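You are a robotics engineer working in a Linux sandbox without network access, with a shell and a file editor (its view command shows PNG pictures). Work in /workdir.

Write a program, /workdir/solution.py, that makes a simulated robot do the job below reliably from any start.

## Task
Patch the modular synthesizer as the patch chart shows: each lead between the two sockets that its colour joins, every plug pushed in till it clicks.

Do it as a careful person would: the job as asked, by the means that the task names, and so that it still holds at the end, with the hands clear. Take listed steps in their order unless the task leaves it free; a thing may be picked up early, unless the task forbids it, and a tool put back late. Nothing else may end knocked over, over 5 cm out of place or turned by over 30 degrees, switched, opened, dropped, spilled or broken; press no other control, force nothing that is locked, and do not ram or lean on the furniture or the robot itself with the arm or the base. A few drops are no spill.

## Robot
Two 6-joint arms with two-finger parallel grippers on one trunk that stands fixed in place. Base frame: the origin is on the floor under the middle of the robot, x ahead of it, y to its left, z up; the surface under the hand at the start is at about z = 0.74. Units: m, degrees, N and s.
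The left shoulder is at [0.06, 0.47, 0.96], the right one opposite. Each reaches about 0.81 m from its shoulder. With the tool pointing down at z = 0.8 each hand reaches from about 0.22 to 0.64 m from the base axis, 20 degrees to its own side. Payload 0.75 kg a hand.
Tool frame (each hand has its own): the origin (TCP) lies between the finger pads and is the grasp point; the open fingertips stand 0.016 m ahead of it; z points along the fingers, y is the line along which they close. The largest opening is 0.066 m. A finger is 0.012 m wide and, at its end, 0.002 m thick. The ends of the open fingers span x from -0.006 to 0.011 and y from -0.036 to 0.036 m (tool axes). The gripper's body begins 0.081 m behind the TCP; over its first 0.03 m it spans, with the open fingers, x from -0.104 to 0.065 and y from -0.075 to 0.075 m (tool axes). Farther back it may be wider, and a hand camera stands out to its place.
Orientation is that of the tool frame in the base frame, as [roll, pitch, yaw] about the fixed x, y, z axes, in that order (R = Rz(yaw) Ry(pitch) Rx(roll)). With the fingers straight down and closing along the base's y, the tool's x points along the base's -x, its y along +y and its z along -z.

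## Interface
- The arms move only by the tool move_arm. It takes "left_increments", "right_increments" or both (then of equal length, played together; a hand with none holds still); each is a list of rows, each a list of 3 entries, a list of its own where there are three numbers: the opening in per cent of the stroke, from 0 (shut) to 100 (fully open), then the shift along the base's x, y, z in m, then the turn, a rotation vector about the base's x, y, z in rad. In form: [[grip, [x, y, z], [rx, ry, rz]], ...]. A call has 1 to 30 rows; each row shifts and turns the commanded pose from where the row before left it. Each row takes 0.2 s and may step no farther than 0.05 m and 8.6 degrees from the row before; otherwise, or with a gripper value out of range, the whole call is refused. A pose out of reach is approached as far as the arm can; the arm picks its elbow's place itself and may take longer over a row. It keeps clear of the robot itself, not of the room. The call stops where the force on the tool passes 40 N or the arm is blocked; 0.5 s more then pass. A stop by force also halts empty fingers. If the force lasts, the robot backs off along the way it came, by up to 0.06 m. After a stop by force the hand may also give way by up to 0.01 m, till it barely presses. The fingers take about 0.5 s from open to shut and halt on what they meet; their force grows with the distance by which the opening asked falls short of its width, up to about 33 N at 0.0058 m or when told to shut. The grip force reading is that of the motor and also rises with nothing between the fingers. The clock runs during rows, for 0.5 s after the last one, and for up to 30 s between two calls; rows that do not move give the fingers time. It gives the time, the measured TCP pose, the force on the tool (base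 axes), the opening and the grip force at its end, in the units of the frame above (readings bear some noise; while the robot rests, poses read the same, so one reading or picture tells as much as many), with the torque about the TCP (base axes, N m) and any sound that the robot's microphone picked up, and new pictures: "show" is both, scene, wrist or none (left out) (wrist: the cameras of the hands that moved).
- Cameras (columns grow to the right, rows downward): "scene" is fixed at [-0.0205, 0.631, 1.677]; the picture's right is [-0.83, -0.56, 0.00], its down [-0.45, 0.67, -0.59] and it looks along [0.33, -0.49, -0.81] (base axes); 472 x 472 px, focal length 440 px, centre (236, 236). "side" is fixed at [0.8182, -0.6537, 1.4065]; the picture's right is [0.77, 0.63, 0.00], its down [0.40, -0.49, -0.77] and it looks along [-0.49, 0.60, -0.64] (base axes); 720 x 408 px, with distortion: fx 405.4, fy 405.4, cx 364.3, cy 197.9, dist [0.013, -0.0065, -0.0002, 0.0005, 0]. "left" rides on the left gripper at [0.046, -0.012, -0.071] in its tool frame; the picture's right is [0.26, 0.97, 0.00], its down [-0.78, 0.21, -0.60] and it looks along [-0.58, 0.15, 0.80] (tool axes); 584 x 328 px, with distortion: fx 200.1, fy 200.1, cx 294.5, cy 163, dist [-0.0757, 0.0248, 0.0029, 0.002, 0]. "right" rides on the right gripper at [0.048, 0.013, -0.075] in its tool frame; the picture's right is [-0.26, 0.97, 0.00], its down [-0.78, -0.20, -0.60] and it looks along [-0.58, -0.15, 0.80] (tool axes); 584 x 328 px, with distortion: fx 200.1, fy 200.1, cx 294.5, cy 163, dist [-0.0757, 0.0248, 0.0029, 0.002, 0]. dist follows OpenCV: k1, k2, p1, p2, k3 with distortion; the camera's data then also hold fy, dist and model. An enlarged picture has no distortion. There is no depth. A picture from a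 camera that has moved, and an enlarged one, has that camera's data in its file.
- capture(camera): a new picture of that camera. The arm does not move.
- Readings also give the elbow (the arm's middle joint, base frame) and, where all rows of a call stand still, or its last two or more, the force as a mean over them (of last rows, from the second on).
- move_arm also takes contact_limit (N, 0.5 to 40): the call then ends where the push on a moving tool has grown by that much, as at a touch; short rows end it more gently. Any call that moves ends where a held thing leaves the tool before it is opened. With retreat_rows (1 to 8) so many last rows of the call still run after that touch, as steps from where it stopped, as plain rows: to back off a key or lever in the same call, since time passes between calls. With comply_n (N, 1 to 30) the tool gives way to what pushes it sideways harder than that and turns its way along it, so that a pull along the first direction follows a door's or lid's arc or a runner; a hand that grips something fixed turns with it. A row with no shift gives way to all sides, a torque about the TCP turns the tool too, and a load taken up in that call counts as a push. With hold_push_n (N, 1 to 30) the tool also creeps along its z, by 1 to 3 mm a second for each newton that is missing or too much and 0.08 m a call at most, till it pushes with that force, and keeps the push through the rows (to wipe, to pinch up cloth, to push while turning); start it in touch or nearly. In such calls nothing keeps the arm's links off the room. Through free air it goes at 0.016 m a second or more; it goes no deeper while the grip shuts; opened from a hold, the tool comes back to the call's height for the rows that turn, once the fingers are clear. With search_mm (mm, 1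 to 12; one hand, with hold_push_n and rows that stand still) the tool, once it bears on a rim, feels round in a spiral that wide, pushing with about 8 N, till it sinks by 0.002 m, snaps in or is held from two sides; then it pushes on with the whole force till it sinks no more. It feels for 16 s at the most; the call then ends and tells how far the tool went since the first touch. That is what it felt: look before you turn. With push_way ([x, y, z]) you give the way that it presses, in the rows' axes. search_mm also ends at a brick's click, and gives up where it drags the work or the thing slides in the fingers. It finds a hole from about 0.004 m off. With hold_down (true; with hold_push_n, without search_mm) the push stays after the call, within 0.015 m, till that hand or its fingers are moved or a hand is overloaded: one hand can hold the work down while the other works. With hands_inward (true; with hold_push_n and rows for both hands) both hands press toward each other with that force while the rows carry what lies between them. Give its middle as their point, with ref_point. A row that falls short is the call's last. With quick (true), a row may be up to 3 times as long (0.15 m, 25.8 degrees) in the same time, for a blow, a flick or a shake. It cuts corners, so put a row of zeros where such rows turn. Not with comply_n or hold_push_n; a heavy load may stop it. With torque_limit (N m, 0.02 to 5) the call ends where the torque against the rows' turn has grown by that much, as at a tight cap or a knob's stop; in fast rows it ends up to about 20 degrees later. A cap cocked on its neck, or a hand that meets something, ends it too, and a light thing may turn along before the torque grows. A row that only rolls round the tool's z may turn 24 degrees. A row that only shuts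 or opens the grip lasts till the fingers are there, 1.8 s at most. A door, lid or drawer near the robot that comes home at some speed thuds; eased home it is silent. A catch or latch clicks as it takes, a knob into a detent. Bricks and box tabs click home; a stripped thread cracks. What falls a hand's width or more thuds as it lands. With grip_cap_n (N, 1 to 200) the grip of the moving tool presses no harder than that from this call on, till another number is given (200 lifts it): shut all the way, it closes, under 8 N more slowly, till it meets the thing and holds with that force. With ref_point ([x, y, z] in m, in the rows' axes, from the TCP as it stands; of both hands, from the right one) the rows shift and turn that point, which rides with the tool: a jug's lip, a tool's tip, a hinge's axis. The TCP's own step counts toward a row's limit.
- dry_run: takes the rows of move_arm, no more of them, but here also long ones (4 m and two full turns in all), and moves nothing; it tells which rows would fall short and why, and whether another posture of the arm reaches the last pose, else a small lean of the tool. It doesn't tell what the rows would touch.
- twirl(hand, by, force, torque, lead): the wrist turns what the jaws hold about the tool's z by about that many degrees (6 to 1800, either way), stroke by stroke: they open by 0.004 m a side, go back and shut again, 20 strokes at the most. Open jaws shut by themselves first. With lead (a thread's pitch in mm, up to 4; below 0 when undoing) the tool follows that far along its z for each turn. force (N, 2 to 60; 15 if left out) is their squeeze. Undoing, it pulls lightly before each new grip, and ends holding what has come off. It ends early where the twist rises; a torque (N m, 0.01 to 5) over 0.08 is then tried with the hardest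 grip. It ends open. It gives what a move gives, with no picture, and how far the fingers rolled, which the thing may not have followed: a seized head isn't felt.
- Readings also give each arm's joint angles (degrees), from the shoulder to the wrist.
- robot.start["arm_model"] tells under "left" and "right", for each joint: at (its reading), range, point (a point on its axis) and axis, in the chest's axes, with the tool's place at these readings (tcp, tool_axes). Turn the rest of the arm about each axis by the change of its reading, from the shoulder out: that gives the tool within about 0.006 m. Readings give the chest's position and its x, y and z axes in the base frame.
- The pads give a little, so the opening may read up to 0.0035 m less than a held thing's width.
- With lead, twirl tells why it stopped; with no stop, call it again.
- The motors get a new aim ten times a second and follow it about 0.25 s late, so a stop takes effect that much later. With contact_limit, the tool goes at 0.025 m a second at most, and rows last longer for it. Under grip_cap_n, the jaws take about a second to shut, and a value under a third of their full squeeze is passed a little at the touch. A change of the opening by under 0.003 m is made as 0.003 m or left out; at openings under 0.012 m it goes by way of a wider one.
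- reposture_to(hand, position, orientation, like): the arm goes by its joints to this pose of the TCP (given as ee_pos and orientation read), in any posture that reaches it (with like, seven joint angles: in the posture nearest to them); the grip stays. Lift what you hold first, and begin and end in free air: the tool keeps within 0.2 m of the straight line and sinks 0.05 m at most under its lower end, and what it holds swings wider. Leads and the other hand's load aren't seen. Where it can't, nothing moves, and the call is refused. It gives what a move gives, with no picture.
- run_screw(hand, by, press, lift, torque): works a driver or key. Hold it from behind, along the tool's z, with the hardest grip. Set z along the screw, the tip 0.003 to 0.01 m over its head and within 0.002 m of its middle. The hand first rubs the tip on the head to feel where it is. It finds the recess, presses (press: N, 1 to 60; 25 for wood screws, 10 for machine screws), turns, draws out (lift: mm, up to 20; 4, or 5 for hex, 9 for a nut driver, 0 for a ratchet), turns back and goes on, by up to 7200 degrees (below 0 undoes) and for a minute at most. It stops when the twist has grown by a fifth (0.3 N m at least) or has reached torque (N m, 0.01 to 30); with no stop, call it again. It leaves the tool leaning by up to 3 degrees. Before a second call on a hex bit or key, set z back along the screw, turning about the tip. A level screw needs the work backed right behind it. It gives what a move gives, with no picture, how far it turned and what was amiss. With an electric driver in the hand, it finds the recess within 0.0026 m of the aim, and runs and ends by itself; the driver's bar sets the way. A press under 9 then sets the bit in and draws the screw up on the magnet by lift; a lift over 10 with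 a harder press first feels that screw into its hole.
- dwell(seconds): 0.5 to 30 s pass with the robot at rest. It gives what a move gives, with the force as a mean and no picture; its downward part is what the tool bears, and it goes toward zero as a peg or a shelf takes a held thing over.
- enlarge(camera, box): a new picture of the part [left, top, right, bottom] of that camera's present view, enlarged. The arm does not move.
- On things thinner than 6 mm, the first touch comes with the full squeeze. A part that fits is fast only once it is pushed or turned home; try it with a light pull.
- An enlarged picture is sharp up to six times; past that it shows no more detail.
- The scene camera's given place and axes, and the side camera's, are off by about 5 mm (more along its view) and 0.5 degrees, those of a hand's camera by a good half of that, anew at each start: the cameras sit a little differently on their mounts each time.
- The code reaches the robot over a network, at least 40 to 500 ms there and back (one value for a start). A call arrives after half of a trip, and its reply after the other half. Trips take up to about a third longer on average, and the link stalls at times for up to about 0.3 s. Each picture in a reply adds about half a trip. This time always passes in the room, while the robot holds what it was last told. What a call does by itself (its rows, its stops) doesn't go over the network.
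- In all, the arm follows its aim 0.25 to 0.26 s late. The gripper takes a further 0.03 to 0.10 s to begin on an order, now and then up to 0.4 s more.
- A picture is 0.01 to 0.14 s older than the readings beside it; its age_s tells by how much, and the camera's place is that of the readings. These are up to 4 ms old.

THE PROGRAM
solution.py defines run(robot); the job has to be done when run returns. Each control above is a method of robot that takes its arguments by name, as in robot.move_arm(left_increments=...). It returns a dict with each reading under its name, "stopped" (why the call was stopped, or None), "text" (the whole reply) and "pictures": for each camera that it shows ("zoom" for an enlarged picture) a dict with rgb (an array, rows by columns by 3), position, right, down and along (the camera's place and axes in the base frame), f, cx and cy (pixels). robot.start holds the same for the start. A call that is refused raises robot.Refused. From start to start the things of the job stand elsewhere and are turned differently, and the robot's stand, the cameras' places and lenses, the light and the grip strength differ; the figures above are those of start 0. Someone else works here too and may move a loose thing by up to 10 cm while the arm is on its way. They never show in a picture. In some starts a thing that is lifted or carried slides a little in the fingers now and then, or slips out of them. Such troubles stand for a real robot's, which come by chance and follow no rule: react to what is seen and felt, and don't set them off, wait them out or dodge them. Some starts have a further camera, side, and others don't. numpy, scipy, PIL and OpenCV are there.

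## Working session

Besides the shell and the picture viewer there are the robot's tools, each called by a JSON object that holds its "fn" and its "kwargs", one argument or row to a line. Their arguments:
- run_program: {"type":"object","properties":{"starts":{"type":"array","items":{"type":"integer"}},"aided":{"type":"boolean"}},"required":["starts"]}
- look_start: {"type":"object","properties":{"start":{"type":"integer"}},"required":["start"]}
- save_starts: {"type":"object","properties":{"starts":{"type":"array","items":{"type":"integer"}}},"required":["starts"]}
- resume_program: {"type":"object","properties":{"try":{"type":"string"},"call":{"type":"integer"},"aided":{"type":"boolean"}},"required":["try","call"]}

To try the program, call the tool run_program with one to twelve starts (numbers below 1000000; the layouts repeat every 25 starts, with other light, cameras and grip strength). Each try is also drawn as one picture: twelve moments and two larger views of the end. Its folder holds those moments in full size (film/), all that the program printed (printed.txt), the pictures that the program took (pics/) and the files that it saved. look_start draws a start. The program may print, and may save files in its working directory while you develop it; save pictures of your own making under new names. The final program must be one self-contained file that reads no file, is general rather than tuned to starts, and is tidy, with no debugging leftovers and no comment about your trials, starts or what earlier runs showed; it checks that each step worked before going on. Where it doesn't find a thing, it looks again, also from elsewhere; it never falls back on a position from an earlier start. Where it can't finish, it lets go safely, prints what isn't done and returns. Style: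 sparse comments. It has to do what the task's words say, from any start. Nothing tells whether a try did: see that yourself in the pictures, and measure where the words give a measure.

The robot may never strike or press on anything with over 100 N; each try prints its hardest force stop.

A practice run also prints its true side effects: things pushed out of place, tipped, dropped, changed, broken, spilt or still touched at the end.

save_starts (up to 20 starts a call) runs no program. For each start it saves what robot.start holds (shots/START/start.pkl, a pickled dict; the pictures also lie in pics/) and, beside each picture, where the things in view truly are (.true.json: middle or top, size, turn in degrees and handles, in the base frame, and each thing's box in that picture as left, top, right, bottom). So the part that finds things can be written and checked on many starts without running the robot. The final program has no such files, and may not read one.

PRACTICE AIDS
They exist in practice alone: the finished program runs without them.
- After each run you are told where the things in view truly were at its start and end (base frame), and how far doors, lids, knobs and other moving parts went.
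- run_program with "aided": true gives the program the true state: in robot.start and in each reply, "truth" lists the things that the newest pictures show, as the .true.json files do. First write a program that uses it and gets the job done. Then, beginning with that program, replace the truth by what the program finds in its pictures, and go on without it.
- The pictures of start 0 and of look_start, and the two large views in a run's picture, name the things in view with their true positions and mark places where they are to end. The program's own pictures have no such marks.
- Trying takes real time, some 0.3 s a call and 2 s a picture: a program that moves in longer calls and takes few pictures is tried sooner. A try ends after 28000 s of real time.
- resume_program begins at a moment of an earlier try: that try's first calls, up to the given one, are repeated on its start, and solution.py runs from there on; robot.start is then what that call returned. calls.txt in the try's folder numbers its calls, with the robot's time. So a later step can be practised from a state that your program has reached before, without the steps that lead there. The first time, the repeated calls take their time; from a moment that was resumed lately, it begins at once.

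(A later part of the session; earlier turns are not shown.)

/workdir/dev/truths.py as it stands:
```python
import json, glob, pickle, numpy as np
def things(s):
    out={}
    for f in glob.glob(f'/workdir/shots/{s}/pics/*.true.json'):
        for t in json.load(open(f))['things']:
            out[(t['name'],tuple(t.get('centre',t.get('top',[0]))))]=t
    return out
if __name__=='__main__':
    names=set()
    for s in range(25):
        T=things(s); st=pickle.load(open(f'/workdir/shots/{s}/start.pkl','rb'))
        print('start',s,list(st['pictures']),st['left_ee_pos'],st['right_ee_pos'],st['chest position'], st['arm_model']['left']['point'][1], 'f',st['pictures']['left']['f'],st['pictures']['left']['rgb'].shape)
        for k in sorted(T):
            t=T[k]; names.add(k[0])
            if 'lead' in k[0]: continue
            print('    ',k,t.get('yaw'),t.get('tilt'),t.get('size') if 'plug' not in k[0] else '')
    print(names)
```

```bash
cd /workdir; sed -n 45,205p src/c_panel.py; cat dev/lib.py dev/p1.py; cat dev/build.py; ls runs | tail -20
```

```text
        values = sample(white, view.project(points))
        fall = over(-np.gradient(values, axis=1))
        share = over(fall - 0.4 * fall.max(1, keepdims=True)) * (abs(across - across[fall.argmax(1), None]) < 0.0008) + 1e-9
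        edge = share @ across / share.sum(1)
        weight = np.clip((values[:, :16].max(1) - values[:, 17:].min(1)) / 60, 0, 1) * ~hidden(view, points[:, 16], plug)
        fit = least_squares(lambda x: np.r_[weight * (x[2] + way[:, :2] @ x[:2] - edge), radius + x[2] - RING_RADIUS] / 0.0002,
                            np.zeros(3), loss='cauchy', x_scale=0.001)
        ring, radius = ring @ pose(np.r_[fit.x[:2], 0]), radius + fit.x[2]
    return ring, (weight * (abs(fit.fun[:-1]) < 1)).mean() * (abs(radius - RING_RADIUS) < 0.0006)


def match_rings(view, panel):
    """Tells which ring is which socket, however far off the guess of the panel is."""
    found = find_rings(view, panel, (0.26, 0.34))
    if len(found) < 3:
        return None
    seen, model = found[:, :2] @ [1, 1j], RINGS[:, :2] @ [1, 1j]
    i, j = np.nonzero(np.triu(abs(seen[:, None] - seen) < 0.17, 1))
    k, m = np.nonzero(abs(abs(model[:, None] - model) - 0.09) < 0.05)
    gain = ((seen[i] - seen[j])[:, None] / (model[k] - model[m])).ravel()
    shift = np.repeat(seen[i], len(k)) - gain * np.tile(model[k], len(i))
    sane = (abs(np.log(abs(gain))) < 0.22) & (abs(np.angle(gain)) < 1)
    if not sane.any():
        return None
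    gain, shift = gain[sane, None], shift[sane, None]
    gaps = abs((gain * model + shift)[..., None] - seen)

    def redness(y):
        spots = gain * (np.linspace(-0.085, 0.045, 9) + 1j * y) + shift
        return np.median(chroma(sample(view.rgb, view.project(apply(panel, vec(spots.real, spots.imag, 0))))).real, 1)

    brown = np.clip(np.maximum(redness(0.02), redness(-0.02)) - np.maximum(redness(0.066), redness(-0.066)), -0.5, 0.5)
    best = (np.exp(-(gaps.min(2) / 0.008) ** 2).sum(1) + 4 * brown - 8 * abs(shift[:, 0])).argmax()
    good = gaps[best].min(1) < 0.012
    return RINGS[good], view.project(apply(panel, found[gaps[best].argmin(1)[good]]))


def sight_panel(view, panel, least=6):
    """The camera's pose in the panel's frame with a weight for its errors, or None."""
    match = match_rings(view, panel)
    if match is None:
        return None
    rings, pixels = match
    camera = inv(panel) @ view.pose
    for tolerance in (0.007, 0.003, 0.0012, None):
        if len(rings) < (4 if tolerance else least):
            return None
        fit = least_squares(lambda x: np.r_[np.nan_to_num(view.project(rings, camera @ nudge(x)) - pixels).ravel() / 0.2,
                                            x * 3], np.zeros(6), loss='soft_l1', x_scale=0.01)
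        camera = camera @ nudge(fit.x)
        if tolerance:
            panel = view.pose @ inv(camera)
            found = find_rings(view, panel, (0.08, 0.17))
            if not len(found):
                return None
            gaps = norm(RINGS[:, None] - found)
            good = gaps.min(1) < tolerance
            rings, pixels = RINGS[good], view.project(apply(panel, found[gaps.argmin(1)[good]]))
    doubt = np.linalg.inv(fit.jac.T @ fit.jac) + np.diag(np.repeat([0.0005, 0.12 * DEG], 3) ** 2)
    return camera, np.linalg.inv(np.linalg.cholesky(doubt))


def finger_edges(view, opening):
    """The fingers' outline as a list of (start, end, ray through a measured point), in the tool's frame."""
    grey, mount = view.rgb.astype(np.float32).mean(2), view.pose
    lines = [(side * (a + opening / 2 * Y), side * (b + opening / 2 * Y)) for side in np.array([[1, 1, 1], [1, -1, 1]])
             for a, b in zip(FINGER_OUTLINE, FINGER_OUTLINE[1:])]
    ends = np.repeat(lines, 10, 0)
    points = ends[:, 0] + np.tile(np.linspace(0.15, 0.85, 10), len(lines))[:, None] * (ends[:, 1] - ends[:, 0])
    way = unit(view.project(ends[:, 1]) - view.project(ends[:, 0]))
    outward = way[:, ::-1] * [1, -1] * np.sign(ends[:, 0, 1:2])
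    across = np.linspace(-3.5, 3.5, 29)

    def profiles(pixels):
        return sample(grey, pixels[..., None, :] + across[:, None] * outward[:, None])

    def cost(shifts):
        values = profiles(view.project(points - shifts[:, None]))
        return -np.clip(values[..., 16:22].mean(-1) - values[..., 7:13].mean(-1), -40, 70).mean(1)

    shift, contrast = minimise(cost, np.zeros(3), np.full(3, 0.009), rounds=8)
    pixels = view.project(points - shift)
    values = profiles(pixels)
    slope = np.gradient(ndimage.gaussian_filter1d(values, 2, 1), axis=1)
    weight = over(slope - 0.4 * slope.max(1, keepdims=True)) + 1e-9
    rays = view.rays(pixels + outward * (weight @ across / weight.sum(1))[:, None]) @ mount[:3, :3]
    good = values[:, -4] - values[:, 3] > 40
    return (ends[good], rays[good]) if contrast < -25 else None


class Calibration:
    """Joint offsets, camera mounts and the panel's pose, fitted to all sightings together."""

    def __init__(self, arms, panel):
        self.arms, self.sightings, self.edges = arms, [], []
        self.values = self.guess = np.r_[np.zeros(24), place(panel), np.arctan2(panel[1, 0], panel[0, 0])]

    def unpack(self, values):
        parts = {arm.side: (part[:6], arm.given_mount @ nudge(part[6:]))
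                 for arm, part in zip(self.arms, values[:24].reshape(2, 12))}
        return parts, pose(values[24:27]) @ rz(values[27])

    def misfit(self, values):
        parts, panel = self.unpack(values)
        out = [values[:24] / np.tile(np.repeat([3 * DEG, 3 * DEG, 0.003, 0.35 * DEG], 3), 2),
               (values - self.guess)[24:] / [0.1, 0.1, 0.015, 1]]
        for arm, reading, camera, weight in self.sightings:
            offset, mount = parts[arm.side]
            out.append(weight @ between(panel @ camera, arm.forward(reading + offset) @ mount))
        for arm, ends, rays in self.edges:
            mount = parts[arm.side][1]
            normals = unit(np.cross(ends[:, 0] - place(mount), ends[:, 1] - place(mount)))
            out.append(dot(normals, rays @ mount[:3, :3].T) / 0.003)
        return np.concatenate(out)

    def solve(self):
        fit = least_squares(self.misfit, self.values, loss='soft_l1', f_scale=2, x_scale=0.01, ftol=1e-6)
        self.values = fit.x
        parts, panel = self.unpack(fit.x)
        for arm in self.arms:
            arm.offset, arm.mount = parts[arm.side]
        return panel


# ---------------------------------------------------------------- the chart
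# Its pose has the origin in the middle of the lower edge, x up the sheet and z out of it.

CHART_LEAN, CHART_HALF_WIDTH, CHART_HEIGHT = 60 * DEG, 0.21, 0.297
CHART_DOTS = np.vstack([RINGS, KNOBS]) * 1.165 + [0.134, 0, 0]
# Each dot, then four places on the bare paper around it.
CHART_SPOTS = (CHART_DOTS[:, None] + 0.017 * vec([0, 0.75, 0.75, -0.3, -0.3], [0, 0.75, -0.75, 1, -1], 0)).reshape(-1, 3)
INKS = {'red': (0.84, 0.25, 0.24), 'yellow': (0.97, 0.87, 0.3), 'blue': (0.27, 0.42, 0.88), 'green': (0.36, 0.72, 0.38),
        'orange': (0.97, 0.57, 0.25), None: (0.42, 0.4, 0.37)}


def find_chart(view, table):
    scale = view.f[0] / norm([0.8, 0, table + 0.1] - place(view.pose))
    white = np.log(blur(view.rgb.min(2), 0.004 * scale) + 20)

    def chart(x):
        return pose(vec(x[..., 0], x[..., 1], table)) @ rz(x[..., 2]) @ ry(-CHART_LEAN - x[..., 3])

    def cost(x, most):
        values = sample(white, view.project(apply(chart(x), CHART_SPOTS))).reshape(len(x), -1, 5)
        paper = np.sort(values[..., 1:], -1)[..., 1]
        return -(np.clip(paper - values[..., 0], -0.3, most) * (paper > np.log(90))).mean(1)

    best, contrast = minimise(lambda x: cost(x, 0.5), [0.72, 0, 0, 0], [0.24, 0.33, 0.6, 0.01], first=40000, size=900)
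    note('chart contrast', contrast) #dev
    return chart(minimise(lambda x: cost(x, 3), best, [0.01, 0.01, 0.05, 0.01])[0]) if contrast < -0.27 else None


def read_chart(view, chart):
    """The colour of each socket that shows one clearly."""
    scale = view.f[0] / norm(place(chart) - place(view.pose))
    colours = sample(blur(view.rgb, 0.0018 * scale), view.project(apply(chart, CHART_SPOTS))).reshape(-1, 5, 3)[:len(RINGS)]
    paper = np.median(colours[:, 1:], 1)
    gaps = norm((colours[:, 0] / (paper + 1))[:, None] - list(INKS.values()))
    names = [list(INKS)[i] for i in gaps.argmin(1)]
    return {key: name for key, name, gap, white in zip(SOCKETS, names, gaps.min(1), paper.min(1))
            if name and gap < 0.3 and white > 80}
"""from lib import *: all of src plus the harness, for offline work"""
import glob,sys,os,pickle
sys.path.insert(0,'/workdir/dev')
exec(''.join(open(f).read() for f in sorted(glob.glob('/workdir/src/[a-z]_*.py'))).replace('def run(robot):','def real_run(robot):'))
exec(open('/workdir/dev/harness.py').read())
exec(open('/workdir/dev/draw.py').read())
from fake import load,unpack,Replay,End
from montage import montage
def note(*a):
    if os.environ.get('ECHO'): print(*[('%.2f' % x) if isinstance(x, float) else str(x) for x in a])
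def state(run,n=None):
    ns=sorted(int(f.split('_')[-1][:-4]) for f in glob.glob(f'/workdir/runs/{run}/state_*.pkl'))
    n=ns[0] if n is None else max([m for m in ns if m<=n] or ns[:1])
    return restore(f'/workdir/runs/{run}/state_{n}.pkl',None)
def views(run,J=None,first=0):
    """(call number, arm side, View, zoomed) of all wrist pictures"""
    st,L=load(run); J=J or state(run); cast={}
    for i,(n,k,r) in enumerate(L,1):
        if 'left_ee_pos' in r:
            for a in J.arms: a.read(r)
        for c in('left','right'):
            if c in r.get('pictures',{}) and c not in cast: cast[c]=colour_cast(unpack(r)['pictures'][c]['rgb'])
        if i<first: continue
        for c,p in unpack(r)['pictures'].items():
            side=k['camera'] if c=='zoom' else c
            if side in('left','right'):
                a=getattr(J,side); yield i,side,View(p,a.tool@a.mount,getattr(a,'cast',0) or cast.get(side,0)),c=='zoom'
def true_plug(t):
    d=np.array([np.sin(t['yaw']*DEG),-np.cos(t['yaw']*DEG),0]); 
    return d
from lay import *
import time
# offline dry check of the planners and the step logic on the layouts
class Dry(Job):
    def follow(s,arm,path,*a,**k):
        g=s.clearance(s.body(arm,path,hold=arm.hold),s.standing(s.other(arm))); s.log.append(f'{arm.side[0]}{g.min()*1000:.0f}')
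        arm.reading=path[-1]-arm.offset; arm.opening=arm.grip if arm.hold is None else arm.opening; return {}
    def set_grip(s,arm,o): arm.grip=arm.opening=o
    def take(s,arm,plug,tool):
        arm.hold=arm.anchor=inv(arm.tool)@plug; arm.opening=0.0047 if grip_place(arm.hold)>0.02 else 0.0137; s.log.append(f'[{arm.side[0]} takes {grip_angle(arm.hold)/DEG:.0f} {grip_place(arm.hold)*1000:.0f}]')
    def inspect(s,*a): pass
    def zoom(s,*a): pass
    def view(s,*a): pass
    def panel_moved(s,*a): return False
    def clutter(s,*a): return np.zeros((0,3))
    def locate(s,v,c,g): return s.target,1
    def find(s,arms,views=0):
        s.hints[s.colour]=[place(p) for p in s.P[s.colour]]; return list(s.P[s.colour])
    def pick(s,arm,plug,by_pin):
        s.target=plug; Job.pick(s,arm,plug,by_pin); s.P[s.colour]=[p for p in s.P[s.colour] if p is not plug]
    def tow(s,arm,mate):
        n=len(s.log); Job.tow(s,arm,mate)
        if len(s.log)>n: s.log.append('TOWED'); mate=facing(s.open_place(arm),X)
        s.P[s.colour]=[s.trailing(mate,s.ready_place(arm))]
    def put_down(s,arm):
        h=arm.hold; s.log.append('PUTDOWN'); Job.put_down(s,arm); s.P[s.colour].append(facing([*s.hints[s.colour][-1][:2],s.table+BARREL_RADIUS],X))
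    def enter(s,arm,key): return nearest_roll(s.seat(key),arm.hold,arm.tool)
    def press(s,arm,home,*a): arm.reading=arm.solve(home)-arm.offset; s.clicks+=1; s.log.append('CLICK'); return 0
    def relax(s,arm): pass
    def plan_handover(s,g,h):
        r=Job.plan_handover(s,g,h); return r
fit_plug_real=fit_plug
import lib; lib.fit_plug=lambda v,c,model,*a: (model(np.zeros(5)),1); lib.snap=lambda *a:0; lib.checkpoint=lambda *a:0
PATCH={'orange':[(3,1),(4,1)],'green':[(2,2),(4,0)],'blue':[(1,2),(2,0)],'yellow':[(0,1),(3,0)],'red':[(0,0),(1,0)]}
def dry(s):
    J,P,_=layout(s); J.__class__=Dry; J.P=P; J.patch=PATCH; return J
if __name__=='__main__':
  for s in map(int,sys.argv[1:]):
    J=dry(s); print('layout',s,place(J.panel))
    for c in PATCH:
        if len(J.P.get(c,[]))<2: J.seated.update({k:c for k in PATCH[c]}); continue
        J.log=[]; t=time.time(); J.patch_lead(c); print('  ',c,round(time.time()-t,1),' '.join(J.log))
import sys,glob
parts=sorted(glob.glob('/workdir/src/[a-z]_*.py'))
s=''.join(open(f).read() for f in parts)
if len(sys.argv)>1:
    s=s.replace('def run(robot):','def real_run(robot):')+open('/workdir/dev/harness.py').read()+'\n'+open(sys.argv[1]).read()
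else:
    s='\n'.join(l for l in s.split('\n') if not l.rstrip().endswith('#dev'))
open('/workdir/solution.py','w').write(s); compile(s,'solution.py','exec'); print(len(s.split('\n')),'lines')
016_start32
016_start36
016_start38
016_start41
016_start45
016_start46
017_start31
017_start32
018_start50
018_start51
018_start52
018_start53
018_start54
018_start55
018_start58
018_start59
018_start63
018_start64
018_start67
018_start71
```

View /workdir/start0/pics/000_side.png

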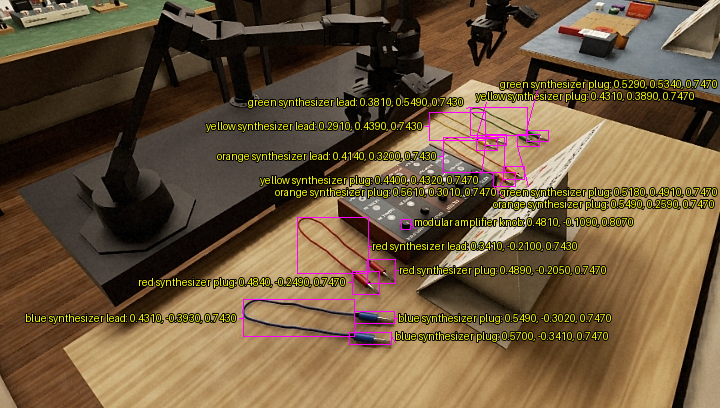

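```bash
cd /workdir; cat dev/lay.py dev/map25.py; ls view; ls runs/018_start50 | head -20; ls runs/018_start50/film
```

```text
from lib import *
from truths import things
class Stub:
    def __init__(s,st): s.start=st
def layout(s):
    T=things(s); st=pickle.load(open(f'/workdir/shots/{s}/start.pkl','rb'))
    J=Job(Stub(st)); P={}
    for (name,c),t in T.items():
        if name=='modular synthesizer': J.panel=pose([c[0],c[1],0.801])@rz((t['yaw']+90)*DEG)
        if name.endswith('plug'):
            d=true_plug(t); d*=np.sign(d[0]); P.setdefault(name.split()[0],[]).append(facing(np.array(c)-0.01*d,d))
    K={n.split()[1]:np.array(c) for (n,c),t in T.items() if n.endswith('knob')}
    if not any(n=='modular synthesizer' for n,c in T):
        J.call=lambda *a,**k: st; J.glimpse()
        idx={'keys':0,'oscillator':1,'filter':2,'envelope':3,'amplifier':4}; k=list(K)[0]
        J.panel[:2,3]+=(K[k]-apply(J.panel,KNOBS)[idx[k]])[:2]; del J.call
    for a in J.arms: a.reading=a.solve(pose(a.shoulder + [0.3, -0.04 * a.sign, 0]) @ ry(np.pi))
    ch=[t for (n,c),t in T.items() if 'chart' in n]
    J.chart=pose([0.95,0,0.74])@ry(-CHART_LEAN)
    return J,P,ch
if __name__=='__main__':
    for s in range(25):
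        J,P,ch=layout(s); line=f'{s} panel {place(J.panel)[:2].round(2)} {np.arctan2(J.panel[1,0],J.panel[0,0])/DEG:.0f} sh {J.left.shoulder.round(2)}'
        for c in P:
            v=[min([J.plan_pick(a,p)[0] for a in J.arms if norm(place(p)-a.shoulder)<0.85]+[99]) for p in P[c]]
            if max(v)>0.6 or len(v)<2: line+=f' | {c} '+' '.join(f'{place(p)[:2].round(2)}:{x:.1f}' for p,x in zip(P[c],v))
        print(line,flush=True)
from lay import *
col=dict(red=(40,40,220),orange=(0,140,255),yellow=(0,210,210),green=(40,170,40),blue=(220,90,30))
ims=[]
for s in range(25):
    J,P,ch=layout(s); im=np.full((190,390,3),255,np.uint8)
    f=lambda p:(int(195-p[1]*300),int(250-p[0]*300))
    cv2.polylines(im,[np.array([f(p) for p in apply(J.panel,[[-.108,-.177,0],[.108,-.177,0],[.108,.177,0],[-.108,.177,0]])])],True,(0,0,0),1,cv2.LINE_AA)
    cv2.line(im,f([.22,-1]),f([.22,1]),(150,150,150),1)
    for (n,c),t in things(s).items():
        if n.endswith('lead') and 'corners' in t: cv2.polylines(im,[np.array([f(p) for p in t['corners']])],True,col[n.split()[0]],1,cv2.LINE_AA)
        if 'chart' in n and 'corners' in t: cv2.polylines(im,[np.array([f(p) for p in t['corners']])],True,(180,180,180),1,cv2.LINE_AA)
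    for c in P:
        for p in P[c]: cv2.line(im,f(ends(p)[0]),f(ends(p)[1]),col[c],3,cv2.LINE_AA)
    cv2.putText(im,str(s),(4,16),0,.55,(0,0,0),1); cv2.rectangle(im,(0,0),(389,189),(200,200,200)); ims.append(im)
ims+=[ims[0]*0+255]*3
cv2.imwrite('../view/m1.png',np.vstack([np.hstack(ims[i:i+4]) for i in range(0,28,4)]))
m1.png
m2.png
m3.png
m31.png
m4.png
calls.txt
film
film.png
log.pkl
notes.txt
pics
printed.txt
snap_043_side.jpg
snap_064_side.jpg
snap_067_side.jpg
snap_073_side.jpg
snap_089_side.jpg
snap_113_side.jpg
snap_119_side.jpg
snap_131_side.jpg
snap_150_side.jpg
snap_164_side.jpg
snap_212_side.jpg
snap_217_side.jpg
snap_238_side.jpg
00_0s.png
01_62s.png
02_109s.png
03_178s.png
04_275s.png
05_386s.png
06_595s.png
07_776s.png
08_956s.png
09_1181s.png
10_1384s.png
11_1640s.png
```

```bash
cd /workdir/dev; python3 map25.py
```

```text
(no output)
```

View /workdir/view/m1.png

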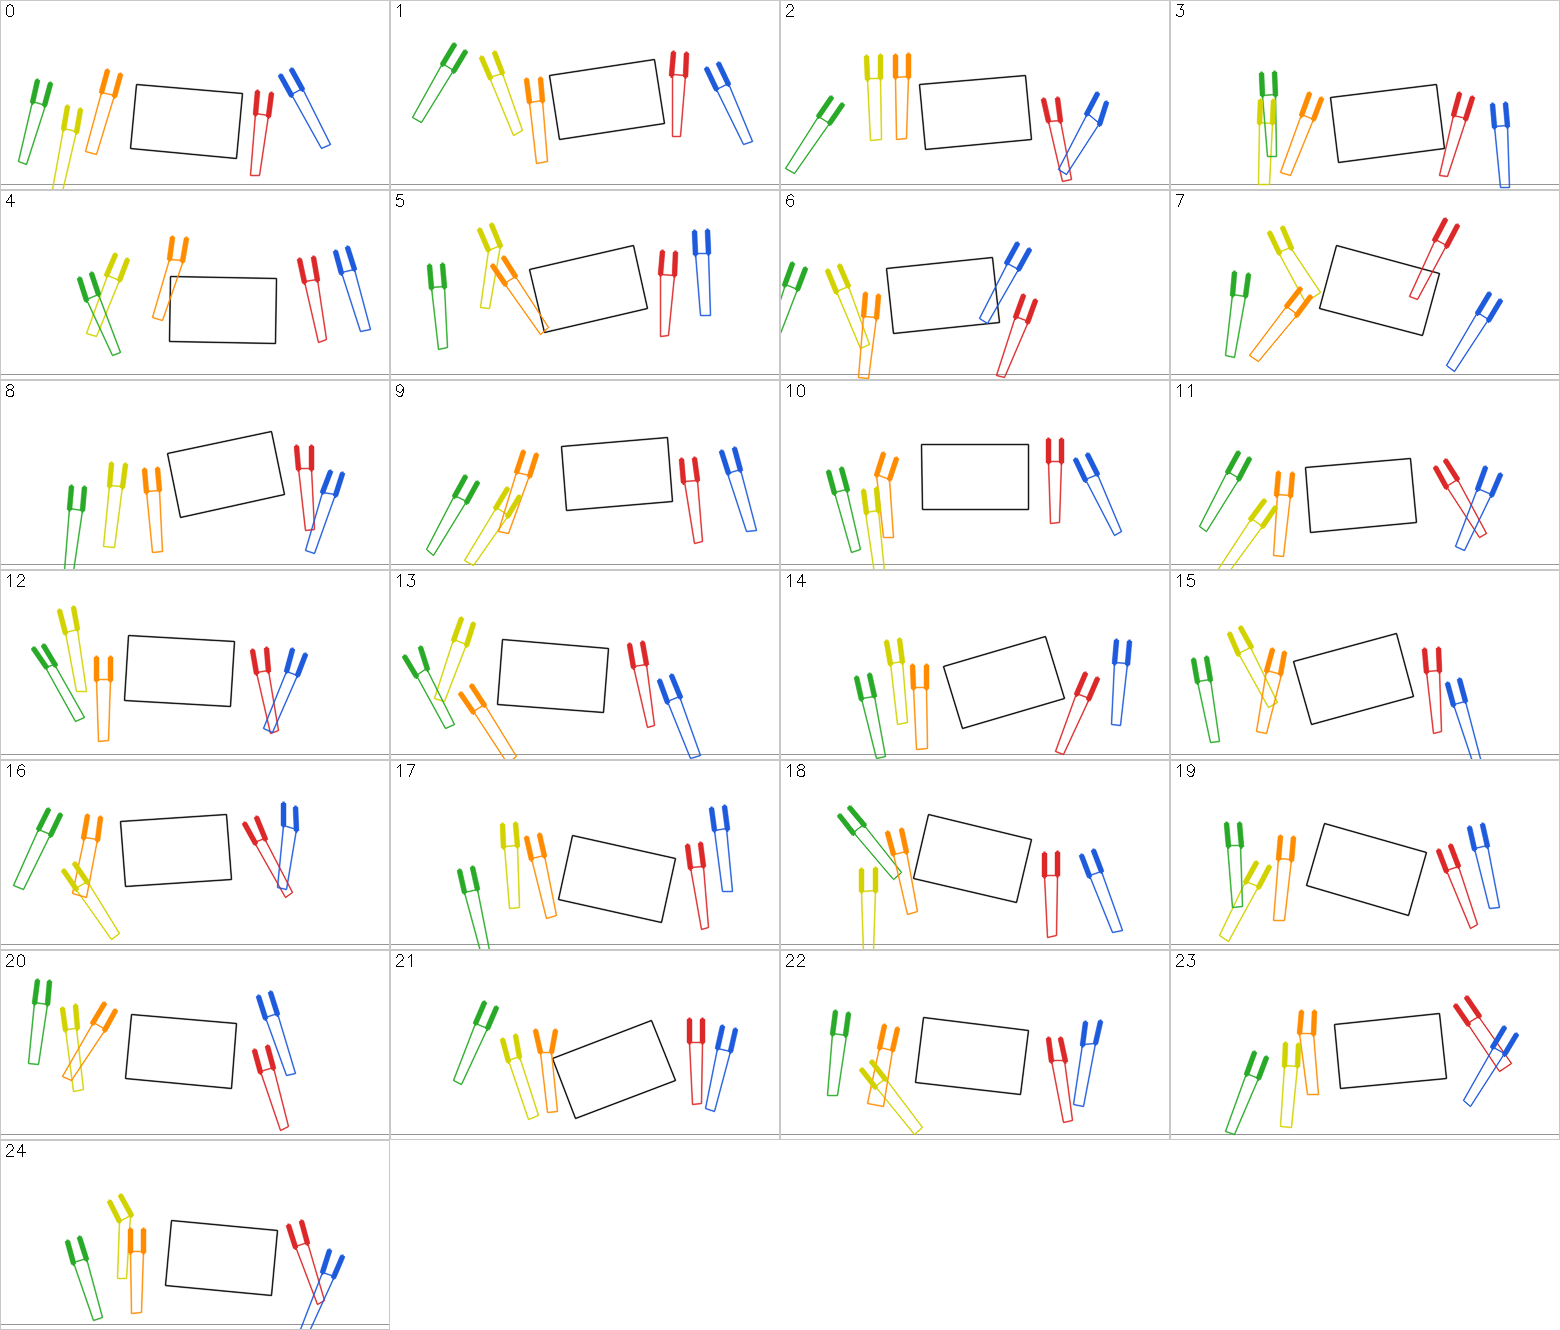

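```bash
cd /workdir/dev; cat th.py; cat edit.py ev.py g.sh tr.py pics.py sn.py
```

```text
from handlib import *
from multiprocessing import Pool
import time
def flat(h): return pose(place(h)*[1,0,1])@ry(grip_angle(h))
def one(run):
    out={}; last={}
    for i,d in enumerate(S):
        if d['run']!=run: continue
        key=(d['side'],d['anchor'].tobytes()); h=last.get(key,d['anchor']); v=hview(d)
        model=slipped(d['tool']@flat(h),grip_place(h)); F=[]
        for spread,pen in SPREADS:
            plug,score=fit_plug(v,d['colour'],model,spread,True); F.append((score-pen,len(F),plug))
            if max(F)[0]>GOOD[len(F)-1]: break
        score,which,plug=max(F); h=inv(d['tool'])@plug
        if score>0.8: last[key]=h
        out[i]=(h,score,which,[f[0] for f in F])
    return out
SPREADS=[(np.full(5,1.5),0),(np.full(5,3.0),0.1),([2.5,2,2.5,2,4.3],0.15)]; GOOD=[9,1.45,9]
def errors(H):
    E={}
    for run in sorted({d['run'] for d in S}):
        for side in('left','right'):
            I=[i for i in H if S[i]['run']==run and S[i]['side']==side and S[i]['truth']]
            if len(I)<5: continue
            P=np.array([apply(S[i]['tool']@H[i],[[0,0,0.00975]])[0] for i in I]); Q=np.array([S[i]['truth']['centre'] for i in I]); c=P.mean(0)
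            f=lambda x:(apply(nudge(x),P-c)+c-Q)
            x=least_squares(lambda x:np.r_[f(x).ravel()/0.0007,x[3:]/0.03],np.r_[np.median(Q-P,0),0,0,0],loss='cauchy').x
            for i,e in zip(I,f(x)): E[i]=norm(e)*1000
    return E
if __name__=='__main__':
    R={}
    with Pool(2) as p:
        for o in p.map(one,sorted({d['run'] for d in S if d['run'][:3]=='018'}),1): R.update(o)
    pickle.dump(R,open('th.pkl','wb'))
    for name,H in (('old',{i:S[i]['hold'] for i in R}),('new',{i:R[i][0] for i in R})):
        E=errors(H); e=np.array(list(E.values())); print(name,len(e),np.percentile(e,[50,90,95,99]),(e>2.5).sum(),(e>5).sum())
    print('scores',np.percentile([r[1] for r in R.values()],[1,2,5,10,50]),np.bincount([r[2] for r in R.values()]))
    T=[i for i in E if E[i]>2.5 or R[i][1]<0.9]; print(len(T)); T=T[::len(T)//28+1]
    montage([show(S[i],R[i][0]) for i in T],7,'/workdir/view/m1.png',0.85,['%s %d %.1f w%d e%.0f'%(S[i]['run'][-2:],S[i]['n'],R[i][1],R[i][2],E[i]) for i in T])
def sub(path,old,new,count=1):
    p='/workdir/src/'+path.split('/')[-1]; s=open(p).read()
    assert s.count(old)>=1,('missing',old[:60]); assert count==0 or s.count(old)==count,('ambiguous',old[:60],s.count(old))
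    open(p,'w').write(s.replace(old,new))
def cut(path,first,nxt,new):
    p='/workdir/src/'+path.split('/')[-1]; s=open(p).read(); assert s.count(first)==1,('first',first,s.count(first))
    a=s.index(first); b=s.index(nxt,a+1) if nxt else len(s); open(p,'w').write(s[:a]+new+s[b:])
"""ev.py RUN [from to]: the events of a try in few words"""
import sys,re
a,b=(int(sys.argv[2]),int(sys.argv[3])) if len(sys.argv)>3 else (0,99999)
out=[]; last=''
for l in open(f'/workdir/runs/{sys.argv[1]}/notes.txt'):
    m=re.match(r'\[(\d+) (\d+)s\] (.*)',l)
    if not m or not a<=int(m[1])<=b: continue
    n,t=m[1],re.sub(r'\s+',' ',m[3].strip()); w=t.split(' ')
    if w[0]=='find':
        if w[1]!=last: out.append('\n'+w[1].upper()); last=w[1]
        out.append(f'{n}:f{t.count("array")}')
    elif w[0]=='gripped': out.append(f'{n}:{w[1][0]}{float(w[2]):.1f}')
    elif t.startswith('put down'): out.append(f'{n}:DOWN')
    elif w[0]=='down': out.append(f'{n}:in')
    elif w[0]=='stalled': out.append(f'{n}:stall')
    elif w[0]=='on': out.append(f'{n}:boot')
    elif w[0]=='#' and 'heard' in t: out.append(f'{n}:'+re.search(r"heard: ([^']*)",t)[1].upper())
    elif w[0]=='TROUBLE': out.append(f'{n}:<'+re.sub(r'the |stopped in |was stopped: |\(.*?\)|;.*','',t[8:])[:42]+'>')
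print(' '.join(out))
#!/bin/bash
# g.sh RUN from to pattern : only the notes that match
awk -v a=${2:-0} -v b=${3:-99999} '{n=substr($1,2)+0; if (n>=a && n<=b) print}' /workdir/runs/$1/notes.txt | grep -E "$4" | sed 's/  */ /g; s/\[ /[/g' | cut -c1-${W:-170}
"""tr.py RUN NAME [from to]: truth of things whose name contains NAME (changes only)"""
from lib import *
st,L=load(sys.argv[1]); a,b=(int(sys.argv[3]),int(sys.argv[4])) if len(sys.argv)>4 else (0,99999)
seen=[]
for i,(n,k,r) in enumerate(L,1):
    for t in r.get('truth') or []:
        if sys.argv[2] in t['name'] and a<=i<=b and 'centre' in t:
            p=np.array(t['centre'])
            if not any(norm(p-q)<float(os.environ.get('TOL',0.0004)) for q in seen[-4:]):
                print(i,t['name'][:6],(p*1000).round().astype(int),t.get('yaw'),t.get('tilt'),end=' | '); seen.append(p)
print()
"""python3 dev/pics.py run first last [cols scale] : montage of the pictures of those calls"""
import sys; sys.path.insert(0,'/workdir/dev')
from fake import *; from montage import montage
st,L=load(sys.argv[1]); sel=[]
for part in sys.argv[2].split(','):
    a,_,b=part.partition('-'); sel+=range(int(a),int(b or a)+1)
ims=[];lab=[]
for i in sel:
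    if i>len(L): break
    n,k,r=L[i-1]
    for c,p in unpack(r)['pictures'].items():
        im=p['rgb'][...,::-1].copy()
        if im.shape[0]>330: im=cv2.resize(im,None,fx=328/im.shape[0],fy=328/im.shape[0],interpolation=cv2.INTER_AREA)
        ims.append(im[:,:584]); lab.append(f"{i} {k.get('camera',c)}")
montage(ims,int(sys.argv[3]) if len(sys.argv)>3 else 3,'/workdir/view/m1.png',float(sys.argv[4]) if len(sys.argv)>4 else 0.8,lab)
"""sn.py RUN from to [cols scale]: montage of the outside snaps"""
import sys,glob,cv2; sys.path.insert(0,'/workdir/dev'); from montage import montage
fs=[f for f in sorted(glob.glob(f'/workdir/runs/{sys.argv[1]}/snap_*.jpg')) if int(sys.argv[2])<=int(f.split('snap_')[1][:3])<=int(sys.argv[3])]
montage([cv2.imread(f) for f in fs],int(sys.argv[4]) if len(sys.argv)>4 else 3,'/workdir/view/m2.png',float(sys.argv[5]) if len(sys.argv)>5 else 0.7,[f.split('snap_')[1][:3] for f in fs]); print(len(fs))
```

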